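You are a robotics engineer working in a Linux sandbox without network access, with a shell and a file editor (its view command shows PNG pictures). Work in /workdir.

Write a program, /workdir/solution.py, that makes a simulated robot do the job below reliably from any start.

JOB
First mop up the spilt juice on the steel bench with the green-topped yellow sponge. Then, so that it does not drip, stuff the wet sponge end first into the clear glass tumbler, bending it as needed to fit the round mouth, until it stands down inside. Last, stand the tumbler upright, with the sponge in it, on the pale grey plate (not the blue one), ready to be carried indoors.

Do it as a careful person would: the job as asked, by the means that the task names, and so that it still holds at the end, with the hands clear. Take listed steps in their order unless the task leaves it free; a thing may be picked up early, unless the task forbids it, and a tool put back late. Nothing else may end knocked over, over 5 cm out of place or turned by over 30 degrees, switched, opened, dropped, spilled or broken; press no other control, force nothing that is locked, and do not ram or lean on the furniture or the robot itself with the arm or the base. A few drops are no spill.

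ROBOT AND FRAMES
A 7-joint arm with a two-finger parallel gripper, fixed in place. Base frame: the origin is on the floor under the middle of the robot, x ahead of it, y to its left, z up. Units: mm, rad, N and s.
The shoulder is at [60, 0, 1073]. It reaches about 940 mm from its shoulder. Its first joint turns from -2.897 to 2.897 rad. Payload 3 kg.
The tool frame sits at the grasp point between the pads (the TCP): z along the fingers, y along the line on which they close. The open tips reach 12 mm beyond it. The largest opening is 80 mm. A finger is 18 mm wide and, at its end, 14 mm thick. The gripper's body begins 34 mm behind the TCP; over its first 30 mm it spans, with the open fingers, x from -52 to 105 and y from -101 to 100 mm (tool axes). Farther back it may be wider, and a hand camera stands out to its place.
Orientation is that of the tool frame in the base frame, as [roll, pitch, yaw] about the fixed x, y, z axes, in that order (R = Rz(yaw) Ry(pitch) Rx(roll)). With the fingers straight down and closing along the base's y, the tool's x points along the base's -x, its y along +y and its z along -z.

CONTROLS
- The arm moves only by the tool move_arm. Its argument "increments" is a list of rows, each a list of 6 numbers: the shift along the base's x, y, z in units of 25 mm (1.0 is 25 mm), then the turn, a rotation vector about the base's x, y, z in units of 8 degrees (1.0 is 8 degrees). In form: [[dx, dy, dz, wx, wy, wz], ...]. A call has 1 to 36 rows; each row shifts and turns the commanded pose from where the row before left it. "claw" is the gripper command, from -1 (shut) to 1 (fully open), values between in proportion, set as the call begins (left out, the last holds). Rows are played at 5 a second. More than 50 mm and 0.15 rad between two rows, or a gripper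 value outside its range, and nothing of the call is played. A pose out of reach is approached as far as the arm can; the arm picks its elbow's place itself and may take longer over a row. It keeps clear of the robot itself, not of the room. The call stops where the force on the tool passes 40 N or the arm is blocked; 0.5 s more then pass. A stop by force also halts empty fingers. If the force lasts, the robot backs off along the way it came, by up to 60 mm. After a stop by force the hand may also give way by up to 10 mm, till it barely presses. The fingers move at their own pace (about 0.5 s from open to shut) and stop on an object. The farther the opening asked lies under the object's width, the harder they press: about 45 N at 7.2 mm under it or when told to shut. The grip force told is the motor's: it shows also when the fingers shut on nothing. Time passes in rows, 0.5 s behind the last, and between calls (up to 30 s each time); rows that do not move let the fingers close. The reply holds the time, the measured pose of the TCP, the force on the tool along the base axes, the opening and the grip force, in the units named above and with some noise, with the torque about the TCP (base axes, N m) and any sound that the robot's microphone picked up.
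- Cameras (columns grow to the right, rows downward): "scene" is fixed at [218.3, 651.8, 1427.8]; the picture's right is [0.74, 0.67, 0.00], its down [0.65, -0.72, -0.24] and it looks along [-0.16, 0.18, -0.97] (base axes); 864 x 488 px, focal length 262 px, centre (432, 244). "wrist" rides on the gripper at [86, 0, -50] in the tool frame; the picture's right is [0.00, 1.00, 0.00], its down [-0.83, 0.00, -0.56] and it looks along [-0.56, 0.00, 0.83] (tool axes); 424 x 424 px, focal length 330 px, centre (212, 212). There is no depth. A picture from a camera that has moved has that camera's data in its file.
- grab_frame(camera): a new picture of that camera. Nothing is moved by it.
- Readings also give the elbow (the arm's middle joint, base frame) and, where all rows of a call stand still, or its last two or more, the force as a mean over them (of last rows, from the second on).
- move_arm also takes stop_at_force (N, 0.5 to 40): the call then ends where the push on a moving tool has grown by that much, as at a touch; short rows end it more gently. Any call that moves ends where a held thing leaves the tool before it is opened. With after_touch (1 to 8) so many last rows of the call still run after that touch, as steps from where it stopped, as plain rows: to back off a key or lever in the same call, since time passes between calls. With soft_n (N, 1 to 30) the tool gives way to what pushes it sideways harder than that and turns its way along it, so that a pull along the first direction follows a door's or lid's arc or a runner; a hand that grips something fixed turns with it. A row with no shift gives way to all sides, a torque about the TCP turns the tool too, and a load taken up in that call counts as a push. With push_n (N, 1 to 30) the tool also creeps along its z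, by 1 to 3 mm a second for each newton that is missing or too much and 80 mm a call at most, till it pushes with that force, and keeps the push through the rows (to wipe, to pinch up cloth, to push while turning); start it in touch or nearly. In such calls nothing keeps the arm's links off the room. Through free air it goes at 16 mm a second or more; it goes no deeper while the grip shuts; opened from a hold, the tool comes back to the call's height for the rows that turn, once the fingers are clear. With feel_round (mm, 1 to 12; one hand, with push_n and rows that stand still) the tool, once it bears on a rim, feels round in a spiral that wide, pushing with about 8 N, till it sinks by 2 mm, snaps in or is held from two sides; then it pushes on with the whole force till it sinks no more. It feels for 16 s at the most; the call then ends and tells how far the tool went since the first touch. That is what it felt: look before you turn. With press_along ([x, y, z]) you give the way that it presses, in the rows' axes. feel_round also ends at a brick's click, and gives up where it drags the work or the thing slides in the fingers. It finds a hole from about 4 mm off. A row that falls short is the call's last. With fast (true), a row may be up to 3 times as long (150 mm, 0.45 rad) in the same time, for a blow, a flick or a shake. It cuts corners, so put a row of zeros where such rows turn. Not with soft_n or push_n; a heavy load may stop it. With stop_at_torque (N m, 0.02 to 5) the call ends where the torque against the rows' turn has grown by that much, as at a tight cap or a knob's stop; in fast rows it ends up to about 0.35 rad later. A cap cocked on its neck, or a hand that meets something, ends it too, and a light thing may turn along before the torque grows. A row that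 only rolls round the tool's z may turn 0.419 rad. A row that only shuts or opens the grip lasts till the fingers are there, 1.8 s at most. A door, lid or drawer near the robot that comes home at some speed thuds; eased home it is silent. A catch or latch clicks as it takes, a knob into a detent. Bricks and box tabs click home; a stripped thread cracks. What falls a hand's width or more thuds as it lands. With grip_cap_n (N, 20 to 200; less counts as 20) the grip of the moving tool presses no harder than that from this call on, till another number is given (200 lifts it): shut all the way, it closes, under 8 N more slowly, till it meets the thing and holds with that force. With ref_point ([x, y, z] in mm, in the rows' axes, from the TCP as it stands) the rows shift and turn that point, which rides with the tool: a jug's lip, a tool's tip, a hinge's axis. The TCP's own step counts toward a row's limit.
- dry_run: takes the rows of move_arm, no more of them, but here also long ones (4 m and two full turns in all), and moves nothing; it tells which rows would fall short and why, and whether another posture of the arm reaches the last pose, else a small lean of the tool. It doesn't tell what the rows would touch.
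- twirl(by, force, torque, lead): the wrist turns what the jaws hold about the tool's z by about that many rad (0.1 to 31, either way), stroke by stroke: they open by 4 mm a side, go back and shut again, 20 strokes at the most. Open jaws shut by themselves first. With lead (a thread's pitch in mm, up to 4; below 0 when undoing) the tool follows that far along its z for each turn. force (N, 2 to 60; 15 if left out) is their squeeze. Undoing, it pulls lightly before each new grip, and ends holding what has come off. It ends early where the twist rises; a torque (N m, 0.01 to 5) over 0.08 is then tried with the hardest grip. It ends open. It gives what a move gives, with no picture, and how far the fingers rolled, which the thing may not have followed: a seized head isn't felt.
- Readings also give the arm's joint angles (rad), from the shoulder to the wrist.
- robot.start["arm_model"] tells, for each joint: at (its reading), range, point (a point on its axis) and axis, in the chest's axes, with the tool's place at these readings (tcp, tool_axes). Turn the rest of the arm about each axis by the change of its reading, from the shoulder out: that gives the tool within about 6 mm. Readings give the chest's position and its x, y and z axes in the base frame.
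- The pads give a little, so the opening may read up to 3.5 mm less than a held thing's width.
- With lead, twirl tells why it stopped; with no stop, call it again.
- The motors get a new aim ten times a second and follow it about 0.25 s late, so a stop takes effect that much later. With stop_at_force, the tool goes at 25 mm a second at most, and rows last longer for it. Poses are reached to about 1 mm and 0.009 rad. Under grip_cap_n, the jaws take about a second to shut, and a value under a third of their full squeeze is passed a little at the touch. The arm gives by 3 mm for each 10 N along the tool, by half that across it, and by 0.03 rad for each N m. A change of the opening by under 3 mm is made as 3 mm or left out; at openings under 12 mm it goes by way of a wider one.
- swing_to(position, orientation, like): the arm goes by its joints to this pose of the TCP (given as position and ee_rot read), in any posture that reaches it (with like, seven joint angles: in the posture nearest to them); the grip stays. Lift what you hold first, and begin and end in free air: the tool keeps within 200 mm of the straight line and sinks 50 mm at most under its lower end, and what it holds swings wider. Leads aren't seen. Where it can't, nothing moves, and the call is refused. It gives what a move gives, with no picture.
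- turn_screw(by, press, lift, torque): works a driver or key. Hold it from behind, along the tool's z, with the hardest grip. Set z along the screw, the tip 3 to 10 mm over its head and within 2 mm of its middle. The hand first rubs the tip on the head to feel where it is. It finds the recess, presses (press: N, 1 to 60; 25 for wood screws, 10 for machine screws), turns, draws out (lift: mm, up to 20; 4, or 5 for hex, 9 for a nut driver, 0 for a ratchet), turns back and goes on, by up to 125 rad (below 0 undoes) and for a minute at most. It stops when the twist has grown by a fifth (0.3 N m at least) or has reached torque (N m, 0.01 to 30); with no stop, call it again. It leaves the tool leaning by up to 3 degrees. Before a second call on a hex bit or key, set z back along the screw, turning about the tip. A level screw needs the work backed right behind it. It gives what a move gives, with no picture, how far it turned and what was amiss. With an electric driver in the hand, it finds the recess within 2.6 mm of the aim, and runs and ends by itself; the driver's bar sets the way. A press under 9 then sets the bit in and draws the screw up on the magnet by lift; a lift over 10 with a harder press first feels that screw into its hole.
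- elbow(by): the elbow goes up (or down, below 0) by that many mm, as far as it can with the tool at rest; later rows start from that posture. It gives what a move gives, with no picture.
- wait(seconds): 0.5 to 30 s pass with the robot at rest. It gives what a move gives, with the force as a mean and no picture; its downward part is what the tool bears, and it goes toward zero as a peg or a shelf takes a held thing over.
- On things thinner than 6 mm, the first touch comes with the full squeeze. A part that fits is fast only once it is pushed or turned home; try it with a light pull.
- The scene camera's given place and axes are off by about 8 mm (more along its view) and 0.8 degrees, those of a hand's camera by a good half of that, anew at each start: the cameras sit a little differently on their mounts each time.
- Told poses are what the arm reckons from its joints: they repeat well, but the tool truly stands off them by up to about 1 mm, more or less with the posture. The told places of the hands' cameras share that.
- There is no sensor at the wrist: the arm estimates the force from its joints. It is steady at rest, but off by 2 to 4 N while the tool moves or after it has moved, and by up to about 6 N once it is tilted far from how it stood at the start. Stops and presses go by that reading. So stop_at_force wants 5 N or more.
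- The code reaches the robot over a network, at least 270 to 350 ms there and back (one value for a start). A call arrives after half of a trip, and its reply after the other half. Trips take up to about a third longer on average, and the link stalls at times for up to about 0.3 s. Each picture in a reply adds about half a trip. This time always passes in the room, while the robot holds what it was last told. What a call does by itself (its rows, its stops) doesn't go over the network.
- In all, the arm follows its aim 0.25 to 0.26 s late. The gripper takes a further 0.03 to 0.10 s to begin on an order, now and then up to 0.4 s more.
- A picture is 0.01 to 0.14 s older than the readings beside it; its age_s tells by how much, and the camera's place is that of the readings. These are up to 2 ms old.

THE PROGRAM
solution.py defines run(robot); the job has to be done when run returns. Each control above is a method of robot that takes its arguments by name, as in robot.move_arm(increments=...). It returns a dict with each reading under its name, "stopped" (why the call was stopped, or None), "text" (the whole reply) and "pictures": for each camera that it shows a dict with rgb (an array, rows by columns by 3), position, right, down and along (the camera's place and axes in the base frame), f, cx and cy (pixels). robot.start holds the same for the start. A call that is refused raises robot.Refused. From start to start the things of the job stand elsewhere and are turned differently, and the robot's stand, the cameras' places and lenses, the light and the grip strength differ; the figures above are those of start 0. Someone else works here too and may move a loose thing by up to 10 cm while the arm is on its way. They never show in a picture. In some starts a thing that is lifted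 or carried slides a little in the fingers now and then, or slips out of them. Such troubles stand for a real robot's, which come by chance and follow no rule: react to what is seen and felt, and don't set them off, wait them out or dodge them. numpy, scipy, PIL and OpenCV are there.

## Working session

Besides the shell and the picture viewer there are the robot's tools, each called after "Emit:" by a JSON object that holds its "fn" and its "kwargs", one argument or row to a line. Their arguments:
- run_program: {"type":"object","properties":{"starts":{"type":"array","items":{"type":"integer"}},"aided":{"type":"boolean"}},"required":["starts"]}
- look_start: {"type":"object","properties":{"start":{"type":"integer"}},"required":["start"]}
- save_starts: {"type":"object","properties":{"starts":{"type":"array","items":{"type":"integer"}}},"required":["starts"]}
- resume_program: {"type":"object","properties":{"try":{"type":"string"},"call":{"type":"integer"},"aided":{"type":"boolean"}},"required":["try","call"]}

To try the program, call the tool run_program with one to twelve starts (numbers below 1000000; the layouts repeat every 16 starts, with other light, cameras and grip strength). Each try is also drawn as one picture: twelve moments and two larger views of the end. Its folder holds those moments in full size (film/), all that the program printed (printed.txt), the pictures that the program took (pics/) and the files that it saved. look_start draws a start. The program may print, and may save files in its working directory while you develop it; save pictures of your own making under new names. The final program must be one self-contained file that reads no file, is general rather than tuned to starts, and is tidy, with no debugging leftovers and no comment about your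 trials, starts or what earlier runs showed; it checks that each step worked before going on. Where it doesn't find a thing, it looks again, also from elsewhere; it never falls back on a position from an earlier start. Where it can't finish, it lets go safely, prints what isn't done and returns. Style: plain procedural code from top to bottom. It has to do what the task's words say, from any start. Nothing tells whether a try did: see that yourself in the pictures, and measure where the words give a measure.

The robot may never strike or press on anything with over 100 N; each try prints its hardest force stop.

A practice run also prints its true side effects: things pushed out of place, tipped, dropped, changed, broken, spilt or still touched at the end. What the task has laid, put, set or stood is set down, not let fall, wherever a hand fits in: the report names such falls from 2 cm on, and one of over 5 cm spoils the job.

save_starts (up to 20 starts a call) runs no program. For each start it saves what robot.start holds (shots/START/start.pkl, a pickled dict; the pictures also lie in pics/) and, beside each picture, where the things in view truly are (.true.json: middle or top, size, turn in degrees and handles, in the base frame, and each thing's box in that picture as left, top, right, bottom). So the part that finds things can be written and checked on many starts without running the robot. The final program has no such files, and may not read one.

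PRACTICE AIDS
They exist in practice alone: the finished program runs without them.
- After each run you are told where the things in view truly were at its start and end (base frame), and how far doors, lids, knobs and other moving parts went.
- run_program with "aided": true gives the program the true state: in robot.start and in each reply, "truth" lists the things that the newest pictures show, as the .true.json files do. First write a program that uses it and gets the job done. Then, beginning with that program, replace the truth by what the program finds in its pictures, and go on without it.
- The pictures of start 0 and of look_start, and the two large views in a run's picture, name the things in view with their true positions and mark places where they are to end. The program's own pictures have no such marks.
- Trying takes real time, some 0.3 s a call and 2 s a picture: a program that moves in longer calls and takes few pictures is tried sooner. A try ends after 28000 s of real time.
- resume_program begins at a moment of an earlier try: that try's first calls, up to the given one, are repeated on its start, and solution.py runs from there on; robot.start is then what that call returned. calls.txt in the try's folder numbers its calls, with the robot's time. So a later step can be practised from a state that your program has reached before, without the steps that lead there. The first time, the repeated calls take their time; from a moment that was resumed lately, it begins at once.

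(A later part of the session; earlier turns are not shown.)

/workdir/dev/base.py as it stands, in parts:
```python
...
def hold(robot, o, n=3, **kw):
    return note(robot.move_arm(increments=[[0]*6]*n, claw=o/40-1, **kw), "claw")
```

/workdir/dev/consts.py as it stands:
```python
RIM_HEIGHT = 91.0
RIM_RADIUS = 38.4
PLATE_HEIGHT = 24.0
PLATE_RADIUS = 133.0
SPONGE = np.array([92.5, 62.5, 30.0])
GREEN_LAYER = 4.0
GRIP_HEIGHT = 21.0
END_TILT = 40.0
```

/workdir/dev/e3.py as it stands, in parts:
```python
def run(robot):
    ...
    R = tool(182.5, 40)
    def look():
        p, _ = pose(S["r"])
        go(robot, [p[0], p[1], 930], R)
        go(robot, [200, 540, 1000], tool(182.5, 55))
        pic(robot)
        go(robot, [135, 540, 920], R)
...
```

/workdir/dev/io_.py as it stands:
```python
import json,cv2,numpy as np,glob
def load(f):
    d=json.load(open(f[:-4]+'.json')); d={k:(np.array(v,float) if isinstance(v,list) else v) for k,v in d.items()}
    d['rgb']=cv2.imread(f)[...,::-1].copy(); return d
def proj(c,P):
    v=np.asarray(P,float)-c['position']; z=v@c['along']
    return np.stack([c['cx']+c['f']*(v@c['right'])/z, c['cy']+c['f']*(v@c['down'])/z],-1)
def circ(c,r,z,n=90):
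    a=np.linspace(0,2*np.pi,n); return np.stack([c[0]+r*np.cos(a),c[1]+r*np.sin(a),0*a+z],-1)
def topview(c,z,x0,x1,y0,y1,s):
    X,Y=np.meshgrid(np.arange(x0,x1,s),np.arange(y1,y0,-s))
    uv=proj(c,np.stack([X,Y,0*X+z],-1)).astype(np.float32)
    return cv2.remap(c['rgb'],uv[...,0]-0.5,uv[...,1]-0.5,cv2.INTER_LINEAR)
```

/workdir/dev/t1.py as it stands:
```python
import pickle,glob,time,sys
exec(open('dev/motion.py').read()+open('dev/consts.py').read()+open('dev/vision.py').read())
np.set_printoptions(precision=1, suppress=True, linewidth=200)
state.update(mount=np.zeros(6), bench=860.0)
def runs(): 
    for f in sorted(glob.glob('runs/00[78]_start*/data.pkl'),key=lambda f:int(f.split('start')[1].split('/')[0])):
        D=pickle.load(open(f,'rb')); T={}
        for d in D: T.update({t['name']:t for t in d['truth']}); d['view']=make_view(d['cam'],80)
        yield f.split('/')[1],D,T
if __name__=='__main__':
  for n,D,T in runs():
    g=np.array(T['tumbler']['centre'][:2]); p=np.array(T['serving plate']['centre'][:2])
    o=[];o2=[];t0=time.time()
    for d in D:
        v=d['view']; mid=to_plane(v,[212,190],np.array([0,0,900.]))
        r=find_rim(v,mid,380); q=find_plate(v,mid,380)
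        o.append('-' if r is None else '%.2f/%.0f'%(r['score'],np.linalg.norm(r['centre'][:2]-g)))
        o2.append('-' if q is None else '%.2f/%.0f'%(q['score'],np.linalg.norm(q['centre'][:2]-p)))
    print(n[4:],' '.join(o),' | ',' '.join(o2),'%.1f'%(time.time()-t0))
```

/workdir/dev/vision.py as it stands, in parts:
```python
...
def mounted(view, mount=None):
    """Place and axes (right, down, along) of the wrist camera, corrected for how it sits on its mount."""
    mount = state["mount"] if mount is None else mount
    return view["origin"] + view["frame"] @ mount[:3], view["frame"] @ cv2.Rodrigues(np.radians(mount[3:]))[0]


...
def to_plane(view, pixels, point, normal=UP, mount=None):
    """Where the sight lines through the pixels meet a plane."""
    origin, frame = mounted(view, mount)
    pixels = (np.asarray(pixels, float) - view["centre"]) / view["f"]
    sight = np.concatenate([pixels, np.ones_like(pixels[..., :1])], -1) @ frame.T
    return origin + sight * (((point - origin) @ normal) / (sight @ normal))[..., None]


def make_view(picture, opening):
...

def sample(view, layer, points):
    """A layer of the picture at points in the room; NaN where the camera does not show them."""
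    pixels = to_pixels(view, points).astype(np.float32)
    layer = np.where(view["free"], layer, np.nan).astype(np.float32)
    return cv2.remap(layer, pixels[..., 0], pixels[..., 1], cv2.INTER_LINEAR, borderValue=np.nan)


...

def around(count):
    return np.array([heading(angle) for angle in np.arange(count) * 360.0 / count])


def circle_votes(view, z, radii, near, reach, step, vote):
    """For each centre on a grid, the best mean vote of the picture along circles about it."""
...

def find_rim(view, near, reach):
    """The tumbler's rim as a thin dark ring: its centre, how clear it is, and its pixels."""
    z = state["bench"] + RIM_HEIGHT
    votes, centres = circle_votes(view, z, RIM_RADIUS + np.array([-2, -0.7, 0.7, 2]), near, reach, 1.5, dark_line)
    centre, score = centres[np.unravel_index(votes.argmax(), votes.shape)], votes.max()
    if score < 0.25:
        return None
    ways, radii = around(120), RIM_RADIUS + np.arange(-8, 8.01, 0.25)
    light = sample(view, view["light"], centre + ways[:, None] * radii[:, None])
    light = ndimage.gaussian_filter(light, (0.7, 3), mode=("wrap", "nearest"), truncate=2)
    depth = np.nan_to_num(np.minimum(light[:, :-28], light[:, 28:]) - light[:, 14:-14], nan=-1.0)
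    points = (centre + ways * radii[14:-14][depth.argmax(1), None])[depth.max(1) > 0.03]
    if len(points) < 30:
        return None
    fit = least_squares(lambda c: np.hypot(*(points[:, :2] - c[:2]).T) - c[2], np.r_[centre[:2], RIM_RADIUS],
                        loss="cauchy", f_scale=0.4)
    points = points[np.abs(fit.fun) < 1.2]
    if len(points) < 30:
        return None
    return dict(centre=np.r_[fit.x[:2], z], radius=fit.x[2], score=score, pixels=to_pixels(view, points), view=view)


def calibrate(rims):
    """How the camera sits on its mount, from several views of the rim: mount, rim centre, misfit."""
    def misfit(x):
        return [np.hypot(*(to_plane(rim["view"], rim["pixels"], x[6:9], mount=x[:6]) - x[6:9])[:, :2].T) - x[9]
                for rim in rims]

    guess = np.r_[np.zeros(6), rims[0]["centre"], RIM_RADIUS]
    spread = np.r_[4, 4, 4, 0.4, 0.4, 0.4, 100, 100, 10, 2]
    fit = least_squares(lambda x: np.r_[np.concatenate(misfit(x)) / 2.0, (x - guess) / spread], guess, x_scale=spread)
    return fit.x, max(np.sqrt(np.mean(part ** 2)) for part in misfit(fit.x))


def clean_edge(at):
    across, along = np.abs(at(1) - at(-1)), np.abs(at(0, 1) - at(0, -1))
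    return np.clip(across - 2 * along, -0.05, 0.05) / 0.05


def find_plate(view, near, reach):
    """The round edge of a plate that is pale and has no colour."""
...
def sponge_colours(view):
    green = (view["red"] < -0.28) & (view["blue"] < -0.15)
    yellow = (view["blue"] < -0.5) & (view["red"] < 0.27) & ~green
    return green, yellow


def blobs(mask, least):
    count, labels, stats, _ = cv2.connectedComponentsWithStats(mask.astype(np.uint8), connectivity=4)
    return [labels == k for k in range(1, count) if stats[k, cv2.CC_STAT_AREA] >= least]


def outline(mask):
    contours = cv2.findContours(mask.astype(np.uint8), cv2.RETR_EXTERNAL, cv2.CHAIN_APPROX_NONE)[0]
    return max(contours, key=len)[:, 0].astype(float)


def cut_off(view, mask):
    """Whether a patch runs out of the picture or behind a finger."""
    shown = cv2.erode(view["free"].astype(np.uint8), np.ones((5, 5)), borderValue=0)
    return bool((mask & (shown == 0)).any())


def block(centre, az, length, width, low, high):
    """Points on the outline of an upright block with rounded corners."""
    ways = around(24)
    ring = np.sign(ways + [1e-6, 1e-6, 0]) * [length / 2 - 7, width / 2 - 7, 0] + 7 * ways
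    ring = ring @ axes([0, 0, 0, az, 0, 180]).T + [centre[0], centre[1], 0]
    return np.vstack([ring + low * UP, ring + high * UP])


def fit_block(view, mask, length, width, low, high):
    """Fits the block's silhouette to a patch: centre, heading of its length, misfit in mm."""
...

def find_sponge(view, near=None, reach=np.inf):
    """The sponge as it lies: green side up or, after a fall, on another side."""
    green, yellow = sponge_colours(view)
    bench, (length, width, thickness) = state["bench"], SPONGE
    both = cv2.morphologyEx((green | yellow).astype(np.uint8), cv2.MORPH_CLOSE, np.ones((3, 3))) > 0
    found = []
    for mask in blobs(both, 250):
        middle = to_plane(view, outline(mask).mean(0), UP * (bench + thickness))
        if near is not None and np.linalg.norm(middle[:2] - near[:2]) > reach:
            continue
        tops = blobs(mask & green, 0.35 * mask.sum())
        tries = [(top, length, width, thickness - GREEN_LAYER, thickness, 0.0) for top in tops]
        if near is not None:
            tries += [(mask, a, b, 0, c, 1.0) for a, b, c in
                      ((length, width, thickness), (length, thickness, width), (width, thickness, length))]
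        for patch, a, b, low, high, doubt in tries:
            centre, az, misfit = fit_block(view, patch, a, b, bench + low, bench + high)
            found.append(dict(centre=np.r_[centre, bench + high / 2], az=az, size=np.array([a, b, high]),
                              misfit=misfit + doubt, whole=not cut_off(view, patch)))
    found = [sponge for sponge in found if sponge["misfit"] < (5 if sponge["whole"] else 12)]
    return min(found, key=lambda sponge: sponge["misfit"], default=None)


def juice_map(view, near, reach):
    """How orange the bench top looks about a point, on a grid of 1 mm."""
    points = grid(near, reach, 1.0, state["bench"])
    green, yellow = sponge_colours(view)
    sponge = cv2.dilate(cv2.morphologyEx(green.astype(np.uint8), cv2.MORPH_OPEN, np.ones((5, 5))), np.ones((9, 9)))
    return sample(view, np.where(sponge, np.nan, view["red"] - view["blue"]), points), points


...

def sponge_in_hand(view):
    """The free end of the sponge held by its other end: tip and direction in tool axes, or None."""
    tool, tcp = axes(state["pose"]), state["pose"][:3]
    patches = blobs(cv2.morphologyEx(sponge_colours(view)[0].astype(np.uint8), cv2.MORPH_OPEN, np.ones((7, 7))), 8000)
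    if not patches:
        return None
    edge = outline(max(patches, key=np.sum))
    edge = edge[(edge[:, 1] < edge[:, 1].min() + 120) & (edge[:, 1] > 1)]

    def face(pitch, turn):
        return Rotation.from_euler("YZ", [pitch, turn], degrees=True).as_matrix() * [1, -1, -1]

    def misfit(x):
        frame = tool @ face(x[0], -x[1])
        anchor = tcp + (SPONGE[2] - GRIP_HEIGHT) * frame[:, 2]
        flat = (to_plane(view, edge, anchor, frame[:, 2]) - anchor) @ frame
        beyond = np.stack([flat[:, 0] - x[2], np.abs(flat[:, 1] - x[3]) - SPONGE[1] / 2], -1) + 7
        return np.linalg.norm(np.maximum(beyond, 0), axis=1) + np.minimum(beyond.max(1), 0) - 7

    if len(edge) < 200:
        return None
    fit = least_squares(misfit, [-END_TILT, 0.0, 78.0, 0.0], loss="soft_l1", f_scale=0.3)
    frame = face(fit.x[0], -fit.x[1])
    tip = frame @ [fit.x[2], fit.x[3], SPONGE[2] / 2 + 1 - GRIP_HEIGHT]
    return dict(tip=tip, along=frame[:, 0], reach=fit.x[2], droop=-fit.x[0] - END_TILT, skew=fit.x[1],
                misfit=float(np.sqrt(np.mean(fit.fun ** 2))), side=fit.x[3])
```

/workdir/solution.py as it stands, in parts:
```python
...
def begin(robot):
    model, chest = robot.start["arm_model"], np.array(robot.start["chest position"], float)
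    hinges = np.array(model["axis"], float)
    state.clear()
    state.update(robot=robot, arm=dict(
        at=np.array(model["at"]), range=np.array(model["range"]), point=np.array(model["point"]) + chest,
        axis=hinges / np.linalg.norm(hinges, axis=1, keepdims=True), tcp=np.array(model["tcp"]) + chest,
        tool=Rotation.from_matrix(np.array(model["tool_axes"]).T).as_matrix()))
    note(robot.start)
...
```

```bash
cd /workdir; cat > dev/t7.py <<'EOF'
exec(open('dev/t1.py').read().split("if __name__")[0])
import sys; sys.path.insert(0,'dev')
from io_ import load
ims=[]
for f in ['runs/003_start13/pics/024_wrist.png']+[f'runs/005_start13/pics/{n}_wrist.png' for n in ('032','036','047','063')]+['runs/006_start13/pics/083_wrist.png']:
    v=make_view(load(f),45); gr,ye=sponge_colours(v)
    print(v['rgb'][150:170,200:220].mean((0,1)),v['red'][150:170,200:220].mean(),v['blue'][150:170,200:220].mean(),v['red'][150:170,200:220].std())
    ims.append(np.vstack([np.clip(255*(v['rgb']/255)**0.6,0,255).astype(np.uint8),np.dstack([ye,gr|ye,0*gr]).astype(np.uint8)*200]))
cv2.imwrite('pics/m.png',cv2.resize(np.hstack(ims),None,fx=0.6,fy=0.6,interpolation=cv2.INTER_AREA)[...,::-1])
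EOF
python3 dev/t7.py
```

```text
[12.1 31.7 20.6] -0.7631144 -0.4427821 0.048353035
[12.4 29.1 15.2] -0.6614655 -0.62814975 0.047740605
[14.8 34.3 19. ] -0.6685718 -0.5948274 0.038233984
[12.4 29.9 16. ] -0.6871544 -0.61216074 0.054653667
[28.1 37.4 27.6] -0.2118433 -0.3509985 0.068634026
[16.1 23.9 17.8] -0.2617575 -0.3468958 0.04389619
```

View /workdir/pics/m.png

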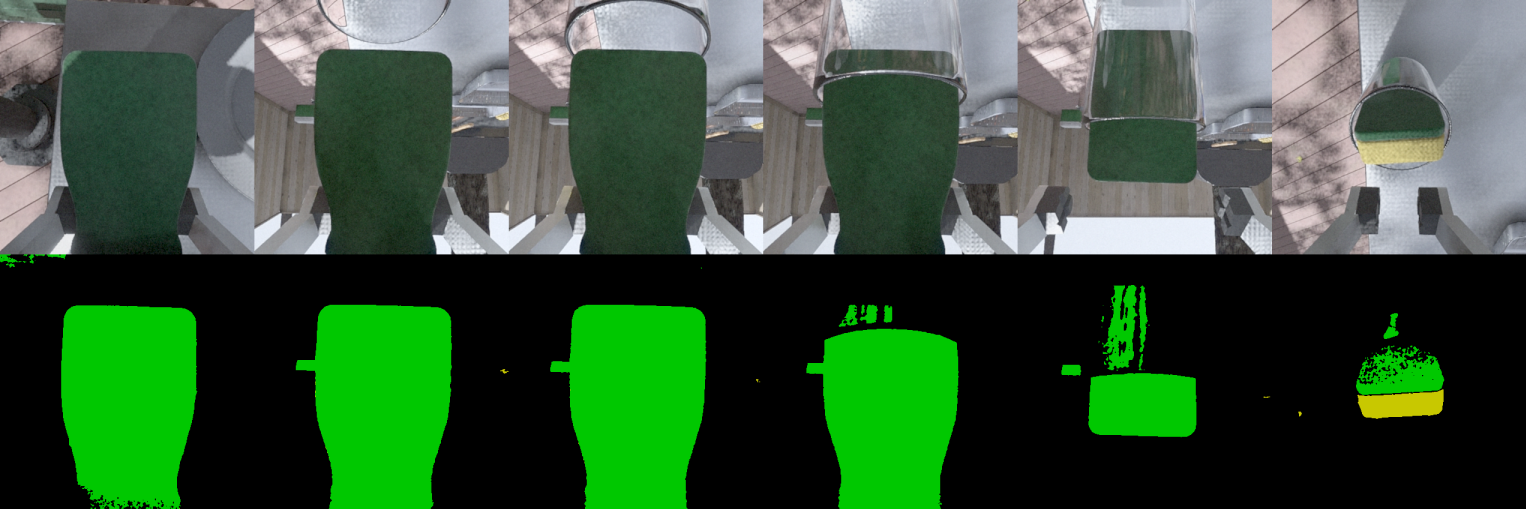

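```bash
cd /workdir; mkdir -p src; cat > src/0_head.py <<'EOF'
"""Mops up the juice, stuffs the sponge into the tumbler and stands the tumbler on the grey plate.

A pose is [x, y, z, az, tilt, roll] in mm and degrees: az is the heading of the hand's camera side,
and a positive tilt swings the fingers from straight down towards that heading.
A step that does not work out raises RuntimeError; the robot then lets go, looks again and goes on.
"""
import itertools

import cv2
import numpy as np
from scipy import ndimage
from scipy.optimize import least_squares
from scipy.spatial.transform import Rotation

UP = np.array([0.0, 0.0, 1.0])
BENCH_HEIGHT = 860.0                    # first guess; measured from the tumbler's rim
SPONGE = np.array([92.5, 62.5, 30.0])   # length, width and thickness as they show in a picture
GREEN_LAYER = 4.0
RIM_RADIUS, RIM_HEIGHT, WALL_TAPER = 38.4, 91.0, 2.5
SEATED_HEIGHT = 106.0                   # top of the sponge when it stands on the tumbler's floor
PLATE_RADIUS, PLATE_HEIGHT, PLATE_FLOOR = 133.0, 24.0, 6.0

GRIP_HEIGHT, SPONGE_OPENING = 21.0, 45.0
END_TILT, END_OFFSET = 40.0, 31.0       # the grip on the sponge's end: lean of the hand, way from the middle
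PINCH_DEPTH, PINCH_OPENING = 9.0, 16.0  # the grip on the tumbler's wall

LENS_AT = np.array([86.0, 0.0, -50.0])
LENS_AXES = np.array([[0.0, -0.8283, -0.5603], [1.0, 0.0, 0.0], [0.0, -0.5603, 0.8283]])
HAND_BOXES = [((-9, 9), (-54, 54), (-12, 12)), ((-10, 10), (-70, 70), (-34, -20)),
              ((-35, 35), (-102, 102), (-95, -34)), ((-52, 105), (-30, 30), (-95, -34)),
              ((-60, 60), (-60, 60), (-260, -95))]
HAND = np.array([point for box in HAND_BOXES
                 for point in itertools.product(*(np.linspace(a, b, (b - a) // 20 + 2) for a, b in box))])

state = {}
EOF
cat > src/1_arm.py <<'EOF'


# ---------------------------------------------------------------- geometry and reach

def wrap(degrees):
    return (degrees + 180.0) % 360.0 - 180.0


def heading(degrees):
    return np.array([np.cos(np.radians(degrees)), np.sin(np.radians(degrees)), 0.0])


def around(count):
    return np.array([heading(angle) for angle in np.arange(count) * 360.0 / count])


def apart(a, b):
    """Distance as seen from above."""
    return np.linalg.norm(np.asarray(a)[..., :2] - np.asarray(b)[..., :2], axis=-1)


def bearing(point):
    """Direction of a point as seen from the shoulder."""
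    offset = point[:2] - state["arm"]["point"][0, :2]
    return np.degrees(np.arctan2(offset[1], offset[0]))


def axes(pose):
    return Rotation.from_euler("ZYX", [pose[3], -pose[4], 180.0 + pose[5]], degrees=True).as_matrix()


def pose_of(position, tool):
    az, pitch, roll = Rotation.from_matrix(tool).as_euler("ZYX", degrees=True)
    return np.r_[position, az, -pitch, wrap(roll - 180.0)]


def shifted(pose, shift):
    return np.r_[pose[:3] + shift, pose[3:]]


def at_height(pose, z):
    return np.r_[pose[:2], z, pose[3:]]


def forward(q):
    """TCP, tool axes, and a point and axis of each joint."""
    arm = state["arm"]
    turn, shift, points, hinges = np.eye(3), np.zeros(3), [], []
    for point, axis, angle in zip(arm["point"], arm["axis"], q - arm["at"]):
        points.append(turn @ point + shift)
        hinges.append(turn @ axis)
        step = cv2.Rodrigues(axis * angle)[0]
        shift = shift + turn @ (point - step @ point)
        turn = turn @ step
    return turn @ arm["tcp"] + shift, turn @ arm["tool"], np.array(points), np.array(hinges)


def solve(pose, q):
    """Joint angles for a pose, found from q on, and how strained they are (1 or more: not usable)."""
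    low, high = state["arm"]["range"].T
    goal, weight = axes(pose), np.array([1, 1, 0.5, 1, 1, 1, 1])
    for _ in range(20):
        tcp, tool, points, hinges = forward(q)
        error = np.r_[(pose[:3] - tcp) / 300, cv2.Rodrigues(goal @ tool.T)[0].ravel()]
        if np.linalg.norm(error) < 2e-3:
            room = min((q - low).min() / 0.35, (high - q).min() / 0.35, (q[3] - 0.55) / 0.5, (q[5] - 0.2) / 0.4)
            return q, float(np.clip(1 - room, 0, 1))
        jacobian = np.vstack([np.cross(hinges, tcp - points).T / 300, hinges.T]) * weight
        step = weight * (jacobian.T @ np.linalg.solve(jacobian @ jacobian.T + 1e-3 * np.eye(6), error))
        q = np.clip(q + step * min(1.0, 0.4 / np.abs(step).max()), low, high)
    return q, 1.0 + np.linalg.norm(error)


def wrist_roll(pose):
    """About where the last joint stands in a pose."""
    return np.radians(wrap(bearing(pose) - pose[3] - 135.0) - 45.0)


def strain(poses):
    """How strained a short run of poses is, and the elbow-up posture at the first of them."""
    roll, options = wrist_roll(poses[0]), []
    for seed in [roll] + [roll - np.sign(roll) * 2 * np.pi] * int(abs(roll + 0.785) > 2.2):
        q = np.clip([np.radians(bearing(poses[0])), 0.4, 0, 1.7, 0, 1.2, seed], *state["arm"]["range"].T)
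        first, worst = q, cost = solve(poses[0], q)
        for pose in poses[1:] if worst < 1 else ():
            q, cost = solve(pose, q)
            worst = max(worst, cost)
        options.append((worst, first))
    return min(options, key=lambda option: option[0])


def easiest(options):
    """Of (cost, poses) options, the one that is cheapest once strain is counted; None if none is in reach."""
    best = None
    for cost, poses in sorted(options, key=lambda option: option[0]):
        if best and cost >= best[0]:
            break
        strained = strain(poses)[0]
        if strained < 1 and (not best or cost + 3 * strained < best[0]):
            best = (cost + 3 * strained, poses)
    return best


def choose(options, purpose):
    best = easiest(options)
    if not best:
        raise RuntimeError("no clear pose in reach " + purpose)
    return best[1]


def turning(pose):
    """A small cost for turning the wrist from where it is."""
    return abs(wrist_roll(pose) - state["reply"]["joint angles"][6]) / 6


def crowding(pose, keep=None):
    """A cost for the hand coming near the tumbler or the plate, or reaching low towards the bench's back."""
    points = pose[:3] + HAND @ axes(pose).T
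    height, cost = points[:, 2] - state["bench"], 0.0
    for name, radius, top in (("rim", RIM_RADIUS, RIM_HEIGHT), ("plate", PLATE_RADIUS, PLATE_HEIGHT)):
        if name != keep:
            gap = np.maximum(apart(points, state[name]) - radius, height - top).min() - 3
            cost += max(0.0, 1 - gap / 25) * 2 + max(0.0, 8 - gap)
    behind = np.minimum(points[:, 1] - pose[1] - 60, 58 - height).max()
    return cost + max(0.0, behind) / 8


# ---------------------------------------------------------------- moving

def note(reply):
    """Keeps the newest readings and the pose that the arm is told to hold."""
    pose = pose_of(reply["position"], Rotation.from_euler("xyz", reply["ee_rot"]).as_matrix())
    state.update(reply=reply, pose=pose)
    if reply["stopped"] or "aim" not in state or np.linalg.norm(state["aim"][:3] - pose[:3]) > 6:
        state["aim"] = pose
    return reply


def unwound(start, goal, q):
    """The goal with its heading counted the way round that the wrist can turn, and the joints there."""
    turn, options = wrap(goal[3] - start[3]), []
    for extra in (0.0, -np.sign(turn) * 360.0):
        end, joints, costs = np.r_[goal[:3], start[3] + turn + extra, goal[4:]], q, []
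        for pose in np.linspace(start, end, 2 + int(abs(turn + extra) / 30))[1:]:
            joints, cost = solve(pose, joints)
            costs.append(cost)
        options.append((max(costs) + costs[-1] + abs(extra) / 1200, end, joints))
        if max(costs) < 0.3 or abs(turn) < 5:
            break
    return min(options, key=lambda option: option[0])[1:]


def move(*goals, speed=170.0, **options):
    """Moves through poses on straight legs, easing in and out. False if a call was stopped."""
    start, q, rows = state["aim"], np.array(state["reply"]["joint angles"]), []
    for goal in goals:
        goal, q = unwound(start, goal, q)
        seconds = max(np.linalg.norm(goal[:3] - start[:3]) / speed, np.linalg.norm(goal[3:] - start[3:]) / 36.0)
        if seconds > 0.002:
            count = int(np.ceil(seconds * 5)) + 2
            steps = np.minimum(3, np.minimum(np.arange(count) + 1, count - np.arange(count)))
            rows += [start + share * (goal - start) for share in np.cumsum(steps) / steps.sum()]
            start = goal
    for first in range(0, len(rows), 36):
        poses = [state["aim"]] + rows[first:first + 36]
        increments = [np.r_[(b[:3] - a[:3]) / 25, Rotation.from_matrix(axes(b) @ axes(a).T).as_rotvec(degrees=True) / 8].tolist()
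                      for a, b in zip(poses, poses[1:])]
        state["aim"] = poses[-1]
        if note(state["robot"].move_arm(increments=increments, **options))["stopped"]:
            return False
    return True


def grip(opening, rows=4):
    for _ in range(2):
        if not note(state["robot"].move_arm(increments=[[0.0] * 6] * rows, claw=opening / 40.0 - 1.0))["stopped"]:
            break


def holding():
    """Whether the fingers press on something."""
    return state["reply"]["gripper_force"] > 1.5 and state["reply"]["opening"] > 1.2


def go(*goals, **options):
    """Moves through poses, and makes sure that the hand arrives and keeps what it holds."""
    for _ in range(2):
        arrived = move(*goals, **options)
        if state["held"] and not holding():
            lost, state["held"] = state["held"], None
            raise RuntimeError("the %s slipped out of the fingers" % lost)
        if arrived:
            return
        if "left the tool" not in state["reply"]["stopped"]:
            break
    raise RuntimeError("the arm was stopped: %s" % state["reply"]["stopped"])


def hanging(pose):
    """How far the hand, with what it holds, reaches under the TCP."""
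    return -(np.vstack([HAND, state["load"]]) @ axes(pose)[2]).min()


def raised(pose, *others):
    """The pose, lifted as far as needed to pass over the tumbler in it and in the others."""
    floor = state["bench"] + state["tallest"] + 18
    return at_height(pose, max(pose[2], floor + max(hanging(other) for other in (pose, *others))))


def travel(goal, **options):
    """Goes up, across and down to a pose."""
    start = state["aim"]
    if apart(start, goal) < 12 and np.abs(wrap(goal[3:] - start[3:])).max() < 8:
        go(goal, **options)
    else:
        go(raised(start, goal), raised(goal, start), goal, **options)


def lower_to(pose, force, speed=20.0):
    """Goes gently down to a pose; returns how far above it the hand was held up."""
    for _ in range(3):
        before = state["pose"][2]
        if move(pose, speed=speed, stop_at_force=force) or not 3 < before - state["pose"][2] or state["pose"][2] < pose[2] + 3:
            break
    return state["pose"][2] - pose[2]
EOF
python3 - <<'EOF'
s=open('/workdir/dev/vision.py').read()
s=s.replace('''def around(count):
    return np.array([heading(angle) for angle in np.arange(count) * 360.0 / count])


''','')
s=s.replace('''def sample(view''','''def look():
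    return make_view(state["robot"].grab_frame(camera="wrist")["pictures"]["wrist"], state["reply"]["opening"])


def sample(view''')
s=s.replace('''def find_rim(view, near, reach):
    """The tumbler's rim as a thin dark ring: its centre, how clear it is, and its pixels."""
    z = state["bench"] + RIM_HEIGHT
''','''def find_rim(view, near, reach, least=0.45):
    """The tumbler's rim as a thin dark ring: its centre, how clear it is, and its pixels."""
    z = state["stand"] + RIM_HEIGHT
''').replace("if score < 0.25:","if score < least:")
a=s.index('def calibrate'); b=s.index('def clean_edge')
s=s[:a]+'''def fit_mount(rims):
    """How the camera sits on its mount, from several views of the rim: mount, rim centre, misfit."""
    def misfit(x):
        return [apart(to_plane(rim["view"], rim["pixels"], x[6:9], mount=x[:6]), x[6:9]) - RIM_RADIUS for rim in rims]

    guess = np.r_[np.zeros(6), rims[0]["centre"]]
    spread = np.r_[4, 4, 4, 0.4, 0.4, 0.4, 100, 100, 0.5]
    fit = least_squares(lambda x: np.r_[np.concatenate(misfit(x)) / 2.5, (x - guess) / spread], guess,
                        x_scale=spread, loss="soft_l1")
    return fit.x[:6], fit.x[6:], max(np.median(np.abs(part)) for part in misfit(fit.x))


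'''+s[b:]
a=s.index('def sponge_in_hand')
s=s[:a]+'''def sponge_in_hand(view, width=None):
    """The free end of the sponge that is held by its other end, in tool axes.

    While the sponge still lies flat its width is measured; later that width tells how far the end droops.
    """
    tool, tcp = axes(state["pose"]), state["pose"][:3]
    green = ((view["red"] + view["blue"] < -0.5) & (view["red"] < -0.12)).astype(np.uint8)
    green = cv2.morphologyEx(cv2.morphologyEx(green, cv2.MORPH_CLOSE, np.ones((9, 9))), cv2.MORPH_OPEN, np.ones((9, 9)))
    patch = max(blobs(green, 8000), key=np.sum, default=None)
    if patch is None:
        return None
    edge = outline(patch)
    edge = edge[(edge[:, 1] < edge[:, 1].min() + 130) & (edge[:, 1] > 1)]
    if len(edge) < 200:
        return None

    def face(x):
        return Rotation.from_euler("YZ", [-END_TILT - (x[3] if width else 0), -x[2]], degrees=True).as_matrix() * [1, -1, -1]

    def misfit(x):
        frame = tool @ face(x)
        anchor = tcp + (SPONGE[2] - GRIP_HEIGHT) * frame[:, 2]
        flat = (to_plane(view, edge, anchor, frame[:, 2]) - anchor) @ frame
        beyond = np.stack([flat[:, 0] - x[0], np.abs(flat[:, 1] - x[1]) - (width or x[3]) / 2], -1) + 7
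        return np.linalg.norm(np.maximum(beyond, 0), axis=1) + np.minimum(beyond.max(1), 0) - 7

    guess = [END_OFFSET + SPONGE[0] / 2, 0.0, 0.0, 0.0 if width else SPONGE[1]]
    fit = least_squares(misfit, least_squares(misfit, guess, loss="soft_l1").x, loss="cauchy", f_scale=0.3)
    if np.median(np.abs(fit.fun)) > 0.8:
        return None
    return dict(tip=face(fit.x) @ [fit.x[0], fit.x[1], SPONGE[2] / 2 + 1 - GRIP_HEIGHT], along=face(fit.x)[:, 0],
                reach=fit.x[0], skew=fit.x[2], droop=fit.x[3] if width else 0.0, width=width or fit.x[3])


def sponge_in_tumbler(view):
    """The upper end of a sponge that stands in the tumbler, seen from straight above, or None."""
    green, yellow = sponge_colours(view)
    level = np.r_[state["rim"][:2], state["stand"] + SEATED_HEIGHT]
    for patch in sorted(blobs(yellow, 1200), key=np.sum, reverse=True):
        points = to_plane(view, outline(patch), level)
        middle, sides, angle = cv2.minAreaRect(points[:, :2].astype(np.float32))
        if apart(middle, level) < 22 and 52 < max(sides) < 110 and min(sides) < 0.75 * max(sides):
            lens = mounted(view)[0]
            share = state["width"] / max(sides)
            top = lens + (np.r_[middle, level[2]] - lens) * share
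            return dict(top=top, across=angle + (90.0 if sides[0] > sides[1] else 0.0))
    return None
'''
open('/workdir/src/2_vision.py','w').write(s)
EOF
cat > src/3_seek.py <<'EOF'


# ---------------------------------------------------------------- finding things

def view_pose(target, distance, az, tilt, pixel=(212, 170)):
    """The pose from which the wrist camera shows the target at that pixel and distance."""
    pose = np.array([0, 0, 0, az, tilt, 0], float)
    sight = np.array([(pixel[0] - 212) / 330, (pixel[1] - 212) / 330, 1.0])
    pose[:3] = target - axes(pose) @ (LENS_AT + LENS_AXES @ sight / np.linalg.norm(sight) * distance)
    return pose


def look_at(target, distance, slant=15.0, side=None, pixel=(212, 170)):
    """A picture of a point, taken as nearly from above as is easy; slant is the angle that costs as much as 1."""
    upright = 34.0 + np.degrees(np.arctan((pixel[1] - 212) / 330))
    options = []
    for turn, off in itertools.product(np.arange(-270, 1, 30), (0, 8, 16, 28, 40, -16, -28)):
        pose = view_pose(target, distance, bearing(target) + turn, upright - off, pixel)
        pose = raised(pose)
        options.append((abs(off) / slant + (turning(pose) if side is None else abs(turn - side) / 30), [pose]))
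    travel(choose(options, "to look from")[0])
    return look()


def overviews():
    """Pictures of the bench from high up, one after another, from ever more places."""
    shoulder = state["arm"]["point"][0] * [1, 1, 0]
    for turn, out, side, tilt in ((95, 520, -180, 10), (68, 540, -180, 10), (48, 610, -180, 5), (60, 640, -90, 20),
                                  (85, 640, -90, 20), (110, 600, -120, 15), (35, 620, -180, 0), (75, 430, -180, 20)):
        travel(np.r_[shoulder + out * heading(turn) + (state["bench"] + 355) * UP, turn + side, tilt, 0])
        yield look()


def middle_of(view):
    return to_plane(view, [212, 180], UP * state["bench"])


def search(name, view, near=None, reach=340.0):
    """Looks for one of the things in a picture; it has a centre and a score from 0 to 1."""
    finder = dict(rim=find_rim, plate=find_plate, sponge=find_sponge, spill=find_spill)[name]
    return finder(view, middle_of(view) if near is None else near, reach)


def locate(name, slant=15.0):
    """Finds a thing from close by: where it was last seen, about there, or anywhere on the bench."""
    distance = dict(rim=200.0, plate=400.0, sponge=300.0, spill=280.0)[name]

    def guesses():
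        if name in state:
            yield state[name]
            found = search(name, look_at(state[name], 400.0), state[name], 220.0)
            if found:
                yield found["centre"]
        for view in overviews():
            found = search(name, view)
            if found:
                yield found["centre"]

    for guess in guesses():
        for _ in range(3):
            found = search(name, look_at(guess, distance, slant), guess, 130.0)
            if not found:
                break
            centred, guess = apart(found["centre"], guess) < 0.1 * distance, found["centre"]
            if centred and found["score"] > 0.5:
                state[name] = guess
                return found
    raise RuntimeError("the %s is not to be seen" % name.replace("rim", "tumbler"))


def survey():
    """Rough places of all four things."""
    best = {}
    for count, view in enumerate(overviews(), 1):
        for name in ("rim", "plate", "sponge", "spill"):
            found = search(name, view)
            if found and (name not in best or found["score"] > best[name]["score"]):
                best[name] = found
        if count >= 3 and len(best) == 4:
            break
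    state.update({name: found["centre"] for name, found in best.items()})
    for name in ("rim", "plate", "sponge", "spill"):
        if name not in best:
            locate(name)


def calibrate():
    """Views the tumbler's rim from several sides, which gives the camera's mount and the bench's height."""
    for _ in range(3):
        rims = [locate("rim")]
        for side, distance, pixel in ((-180, 240, (212, 140)), (-120, 190, (150, 150)), (-60, 230, (270, 130)),
                                      (0, 200, (212, 200))):
            view = look_at(state["rim"], distance, 30.0, side, pixel)
            rims.append(find_rim(view, state["rim"], 25.0))
        rims = [rim for rim in rims if rim]
        mount, centre, misfit = fit_mount(rims) if len(rims) >= 4 else (None, None, np.inf)
        if misfit < 0.8:
            state.update(mount=mount, rim=centre, bench=centre[2] - RIM_HEIGHT, stand=centre[2] - RIM_HEIGHT)
            return
    raise RuntimeError("the views of the tumbler do not agree")
EOF
cat > src/4_job.py <<'EOF'


# ---------------------------------------------------------------- the sponge

def sponge_grip(sponge, az, offset, tilt, roll=0.0):
    """The pose for a grip across the sponge, offset along its length."""
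    z = state["bench"] + sponge["size"][2] - SPONGE[2] + GRIP_HEIGHT + 0.7 * abs(roll)
    return np.r_[sponge["centre"][:2] + offset * heading(az)[:2], z, az, tilt, roll]


def any_grips(sponge):
    reach = sponge["size"][0] / 2 - 18
    for turn, offset, tilt, roll in itertools.product((0, 180), (0, -0.5, 0.5, -1, 1), (0, 10, -10, -18, 20, 30, 40), (0, -7, 7)):
        pose = sponge_grip(sponge, sponge["az"] + turn, offset * reach, tilt, roll)
        yield abs(tilt) / 25 + abs(roll) / 8 + abs(offset) * 0.7 + crowding(pose) + turning(pose), [pose, raised(pose)]


def end_grips(sponge):
    for turn in (0, 180):
        pose = sponge_grip(sponge, sponge["az"] + turn, -END_OFFSET, END_TILT)
        if abs(wrap(pose[3] - state["wipe"])) < 35:
            yield crowding(pose), [pose, raised(pose)]


def tumbler_moved(view):
    """Whether a picture shows the tumbler elsewhere than it was last seen; its place is then renewed."""
    found = find_rim(view, state["rim"], 130.0, 0.55)
    if found and apart(found["centre"], state["rim"]) > 8:
        state["rim"] = found["centre"]
        return True
    return False


def take_sponge(sponge, grips):
    """Looks again from just above the sponge, then grips it. Returns the sponge as it lay."""
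    for _ in range(5):
        pose = choose(list(grips(sponge)), "to grip the sponge")[0]
        travel(raised(pose), claw=1.0)
        view = look()
        seen = find_sponge(view, sponge["centre"], 160.0)
        if not seen or seen["score"] < 0.5:
            sponge = locate("sponge")
            continue
        shift, turn = (seen["centre"] - sponge["centre"]) * [1, 1, 0], wrap(2 * (seen["az"] - sponge["az"])) / 2
        same = apart(shift, np.zeros(2)) < 10 and abs(turn) < 6 and np.allclose(seen["size"], sponge["size"])
        lever, sponge, state["sponge"] = pose[:3] - sponge["centre"], seen, seen["centre"]
        if tumbler_moved(view) or not same:
            continue
        pose = np.r_[seen["centre"] + Rotation.from_euler("z", turn, degrees=True).apply(lever), pose[3] + turn, pose[4:]]
        go(at_height(pose, state["aim"][2]), shifted(pose, 30 * UP), speed=90.0)
        if lower_to(pose, 10.0) > 4:
            raise RuntimeError("the hand met something over the sponge")
        grip(sponge["size"][1] - SPONGE[1] + SPONGE_OPENING + 4 * (sponge["size"][1] < 40))
        if not holding():
            raise RuntimeError("the fingers missed the sponge")
        state["held"] = "sponge"
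        lying = block(sponge["centre"], sponge["az"], *sponge["size"][:2], state["bench"], state["bench"] + sponge["size"][2])
        state["load"] = (lying - state["pose"][:3]) @ axes(state["pose"])
        return sponge
    raise RuntimeError("the sponge does not stay where it is seen")


def release(opening=80.0):
    state.update(held=None, load=np.zeros((0, 3)))
    grip(opening)


def wipe_poses(az, juice):
    """The poses of the hand, holding the sponge by its end, for overlapping strokes over the juice."""
    frame = np.array([heading(az), heading(az + 90)])
    flat = juice @ frame.T
    middle, half = (flat.max(0) + flat.min(0)) / 2, np.maximum(np.ptp(flat, axis=0) / 2 - [22, 12], [22, 12])
    poses = []
    for lane, across in enumerate(np.linspace(-half[1], half[1], int(2 * half[1] / 32) + 2)):
        for along in (-half[0], half[0])[::1 if lane % 2 == 0 else -1]:
            point = (middle + [along - END_OFFSET, across]) @ frame
            poses.append(np.r_[point[:2], state["bench"] + GRIP_HEIGHT - 2.5, az, END_TILT - 3, 0])
    return poses


def plan_wipe(juice):
    options = []
    for az in np.arange(-180, 180, 15):
        poses = wipe_poses(az, juice)
        poses = poses[:2] + poses[-2:]
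        options.append((max(crowding(pose) for pose in poses) + abs(wrap(az - bearing(poses[0]) + 30)) / 90, poses))
    return choose(options, "to wipe the bench")[0][3]


def lay_sponge_on_spill():
    """Lays the held sponge flat on the spill, turned so that the hand can take it by its end."""
    tool, options = axes(state["pose"]), []
    middle, lowest = tool @ state["load"].mean(0), state["bench"] + hanging(state["pose"])
    for az in (state["wipe"], state["wipe"] + 180):
        offset = Rotation.from_euler("z", az - state["pose"][3], degrees=True).apply(middle)
        pose = np.r_[(state["spill"] - offset)[:2], lowest, az, state["pose"][4:]]
        options.append((crowding(pose) + turning(pose), [pose, raised(pose)]))
    pose = choose(options, "to lay the sponge down")[0]
    travel(shifted(pose, 20 * UP))
    lower_to(pose, 10.0)
    release()
    state["sponge"] = state["spill"]
    go(raised(state["aim"]))


def take_sponge_by_its_end():
    """Brings the sponge to the spill and takes it by one end, with the hand leaning back."""
    for _ in range(4):
        sponge = locate("sponge")
        flat = np.allclose(sponge["size"], SPONGE)
        if flat and apart(sponge["centre"], state["spill"]) < 40 and easiest(list(end_grips(sponge))):
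            take_sponge(sponge, end_grips)
            end = sponge_in_hand(look())
            if end and abs(end["width"] - SPONGE[1]) < 6 and end["reach"] > 68:
                state["width"] = end["width"]
                return
            release()
        else:
            take_sponge(sponge, any_grips)
            lay_sponge_on_spill()
    raise RuntimeError("the sponge cannot be taken by its end")


def juice_left(juice):
    """Points of the bench, at and about the spill, that still look orange."""
    orange, points = juice_map(look_at(state["spill"], 420.0, 25.0, -30, (58, 170)), state["spill"], 75.0)
    near = cv2.dilate(np.isin(np.arange(orange.size), np.argmin(
        apart(points.reshape(-1, 1, 3)[:, :, :2], juice[None, ::40, :2]), axis=0)).reshape(orange.shape).astype(np.uint8),
        cv2.getStructuringElement(cv2.MORPH_ELLIPSE, (37, 37))) > 0
    wet = near & (orange - np.nanmedian(orange[near]) > 0.13)
    return points[sum(blobs(wet, 12), np.zeros(wet.shape)) > 0]


def mop():
    """Wipes to and fro over the spill until the camera finds no juice there."""
    juice = state["juice"]
    for _ in range(3):
        poses = wipe_poses(state["wipe"], juice)
        if state["aim"][2] > poses[0][2] + 10:
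            travel(shifted(poses[0], 15 * UP))
        go(*poses, *poses[-2::-1], speed=35.0)
        go(shifted(state["aim"], 30 * UP), speed=60.0)
        juice = juice_left(state["juice"])
        if not len(juice):
            state["mopped"] = True
            return
    raise RuntimeError("juice is still on the bench")


def upright_pose(end, az, tip):
    """The pose in which the held sponge hangs straight down with its tip at a point."""
    tool = axes([0, 0, 0, az, END_TILT - 90, 0])
    tool = Rotation.align_vectors([-UP], [tool @ end["along"]])[0].as_matrix() @ tool
    return pose_of(tip - tool @ end["tip"], tool)


def good_end(view):
    """The held sponge's free end; the sponge is laid down if it has slid too far in the fingers."""
    end = sponge_in_hand(view, state["width"])
    if end and end["reach"] > 64 and abs(end["droop"]) < 18 and abs(end["skew"]) < 10:
        return end
    lay_sponge_on_spill()
    raise RuntimeError("the sponge has slid in the fingers")


def stuff():
    """Turns the sponge end down, lines it up with the mouth by eye and pushes it in."""
    end = good_end(look())
    for _ in range(4):
        options = []
        for az in np.arange(-180, 180, 15):
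            deep = upright_pose(end, az, state["rim"] - (end["reach"] - 17) * UP)
            options.append((crowding(deep, "rim") + turning(deep) + max(0.0, heading(az)[1]), [deep, shifted(deep, 110 * UP)]))
        az = choose(options, "over the tumbler")[0][3]
        travel(upright_pose(end, az, state["rim"] + 28 * UP))
        view = look()
        end, rim = good_end(view), find_rim(view, state["rim"], 15.0, 0.25)
        if not rim:
            find_tumbler_past_sponge()
            continue
        state["rim"] = rim["centre"]
        mouth = upright_pose(end, az, state["rim"] + 6 * UP)
        go(mouth, speed=40.0)
        go(shifted(mouth, mouth[:3] - state["pose"][:3] - 22 * UP), speed=12.0)
        inside = sponge_in_hand(look(), state["width"])
        if inside and np.linalg.norm(inside["tip"] - end["tip"]) < 6:
            lower_to(at_height(state["aim"], state["rim"][2] + 17), 15.0)
            state["stuffed"] = True
            release()
            state["tallest"] = SEATED_HEIGHT + 25
            go(shifted(state["aim"], 15 * UP - 45 * axes(state["aim"])[:, 2]), speed=60.0)
            return
        go(shifted(mouth, 25 * UP), speed=40.0)
        end = good_end(look())
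    lay_sponge_on_spill()
    raise RuntimeError("the sponge does not go into the mouth")


def find_tumbler_past_sponge():
    """Finds the tumbler anew in the parts of the picture that the held sponge leaves free."""
    for shift, pixel in itertools.product(([0, 0, 0], [0, 70, 0], [0, -70, 0]), ((60, 170), (364, 170))):
        found = find_rim(look_at(state["rim"] + shift, 330.0, 25.0, None, pixel), state["rim"], 140.0)
        if found:
            state["rim"] = found["centre"]
            return
    lay_sponge_on_spill()
    raise RuntimeError("the tumbler is not where it was")


# ---------------------------------------------------------------- the tumbler

def inspect_tumbler():
    """Looks straight down on the tumbler; returns the upper end of the sponge in it, or None."""
    return sponge_in_tumbler(locate("rim", 4.0)["view"])


def seat(end):
    """Presses the sponge down with the fingertips until it stands on the tumbler's floor."""
    for _ in range(3):
        options = []
        for turn, tilt in itertools.product((0, 180), (0, 12, -12, 24, -24)):
            pose = np.r_[(end["top"][:2] + state["rim"][:2]) / 2, 0, end["across"] + turn, tilt, 0]
            pose[2] = state["stand"] + SEATED_HEIGHT - 5 + hanging_tips(tilt)
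            pose[:2] -= 12 * axes(pose)[:2, 2]
            options.append((abs(tilt) / 12 + turning(pose), [pose, raised(pose)]))
        pose = choose(options, "to press the sponge down")[0]
        travel(raised(pose), claw=20 / 40.0 - 1.0)
        if tumbler_moved(look()):
            end = inspect_tumbler()
        else:
            lower_to(pose, 18.0)
            go(raised(state["aim"]), speed=60.0)
            end = inspect_tumbler()
            if end and end["top"][2] < state["stand"] + SEATED_HEIGHT + 6:
                state.update(seated=True, tallest=SEATED_HEIGHT)
                return end
        if not end:
            break
    raise RuntimeError("the sponge does not stand down in the tumbler")


def hanging_tips(tilt):
    return 12 * np.cos(np.radians(tilt)) + 9 * abs(np.sin(np.radians(tilt)))


def pinch_pose(centre, z, side, hand, tilt):
    """The pose for a pinch of the wall on one side of a tumbler; hand (1 or -1) says which way the camera faces."""
    lean = Rotation.from_rotvec(heading(side + 90) * WALL_TAPER, degrees=True).as_matrix()
    return pose_of(np.r_[centre[:2] + (RIM_RADIUS - 0.6) * heading(side)[:2], z], lean @ axes([0, 0, 0, side + 90 * hand, tilt, 0]))


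def plate_poses(hand, tilt):
    """Ways to hold the tumbler on the plate, at its middle or, if that is far out, a little nearer."""
    z = state["bench"] + PLATE_FLOOR + RIM_HEIGHT - PINCH_DEPTH
    towards = bearing(state["plate"])
    for turn, short in itertools.product(np.arange(-100, 101, 25), (0, 10, 20)):
        pose = pinch_pose(state["plate"] - short * heading(towards), z, towards + 180 + turn, hand, tilt)
        yield short / 8 + abs(turn) / 400, [shifted(pose, 36 * UP), pose]


def take_tumbler(end):
    """Pinches the tumbler's wall beside a flat side of the sponge; returns the hand and tilt of the pinch."""
    options = []
    for hand, tilt in itertools.product((1, -1), (0, 12, -12, 22, -22, 32)):
        if options and abs(tilt) / 12 > min(option[0] for option in options):
            continue
        there = easiest(list(plate_poses(hand, tilt)))
        for side in (end["across"], end["across"] + 180) if there else ():
            pose = pinch_pose(state["rim"], state["rim"][2] - PINCH_DEPTH, side, hand, tilt)
            strained = strain([pose, raised(pose)])[0]
            if strained < 1:
                swing = abs(wrist_roll(pose) - wrist_roll(there[1][0])) / 4
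                narrow = (end["top"] - state["rim"]) @ heading(side) / 6
                options.append((abs(tilt) / 12 + there[0] + 3 * strained + swing + narrow + crowding(pose, "rim"), side, hand, tilt))
    if not options:
        raise RuntimeError("no grip on the tumbler reaches the plate")
    _, side, hand, tilt = min(options)
    travel(raised(pinch_pose(state["rim"], 0, side, hand, tilt)), claw=PINCH_OPENING / 40.0 - 1.0)
    rim = find_rim(look(), state["rim"], 12.0, 0.25)
    if not rim:
        raise RuntimeError("the tumbler is not where it was")
    state["rim"] = rim["centre"]
    pose = pinch_pose(state["rim"], state["rim"][2] - PINCH_DEPTH, side, hand, tilt)
    above = shifted(pose, 2 * heading(side) + 25 * UP)
    go(at_height(above, state["aim"][2]), speed=40.0)
    if lower_to(shifted(pose, 1.5 * heading(side)), 16.0) > 5:
        raise RuntimeError("the fingers do not get over the tumbler's wall")
    go(pose, speed=20.0)
    grip(0.0, 6)
    state["held"] = "tumbler"
    if not holding() or state["reply"]["opening"] > 9:
        raise RuntimeError("the fingers missed the tumbler's wall")
    return hand, tilt


def put_tumbler_down(pose):
    """Lowers the held tumbler till it stands, opens the fingers and draws them up."""
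    lower_to(shifted(pose, -1.5 * UP), 8.0, 12.0)
    release(PINCH_OPENING)
    go(shifted(state["aim"], 35 * UP), speed=40.0)
    go(raised(state["aim"]))


def carry_to_plate(hand, tilt):
    """Carries the tumbler low along the bench's front, lifts it over the plate's edge and stands it down."""
    start, centre = state["aim"], state["rim"]
    low = state["bench"] + RIM_HEIGHT - PINCH_DEPTH + 16
    over, down = choose(list(plate_poses(hand, tilt)), "over the plate")
    ring = PLATE_RADIUS + RIM_RADIUS + 30
    if apart(centre, state["plate"]) > ring + 20:
        back = np.clip(state["plate"][1] - centre[1], 0.6 * ring, 0.97 * ring)
        gate = state["plate"] + [np.sign(centre[0] - state["plate"][0]) * np.sqrt(ring ** 2 - back ** 2), -back, 0]
        gate = pinch_pose(gate, low, over[3] - 90 * hand, hand, tilt)
        go(at_height(start, low), gate, speed=110.0)
    go(at_height(state["aim"], over[2]), over, speed=110.0)
    for _ in range(3):
        plate = find_plate(look(), state["plate"], 125.0)
        if not plate or apart(plate["centre"], state["plate"]) < 12:
            break
        state["plate"] = plate["centre"]
        over, down = choose([(cost + turning(poses[0]), poses) for cost, poses in plate_poses(hand, tilt)], "over the plate")
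        go(over, speed=110.0)
    go(shifted(down, 14 * UP), speed=60.0)
    state["rim"] = np.r_[down[:2] - RIM_RADIUS * heading(down[3] - 90 * hand)[:2], down[2] + PINCH_DEPTH]
    state["stand"] = state["bench"] + PLATE_FLOOR
    put_tumbler_down(down)


# ---------------------------------------------------------------- the job

def begin(robot):
    model, chest = robot.start["arm_model"], np.array(robot.start["chest position"], float)
    hinges = np.array(model["axis"], float)
    arm = dict(at=np.array(model["at"]), range=np.array(model["range"]), point=np.array(model["point"]) + chest,
               axis=hinges / np.linalg.norm(hinges, axis=1, keepdims=True), tcp=np.array(model["tcp"]) + chest,
               tool=Rotation.from_matrix(np.array(model["tool_axes"]).T).as_matrix())
    state.clear()
    state.update(robot=robot, arm=arm, mount=np.zeros(6), bench=BENCH_HEIGHT, stand=BENCH_HEIGHT, tallest=RIM_HEIGHT,
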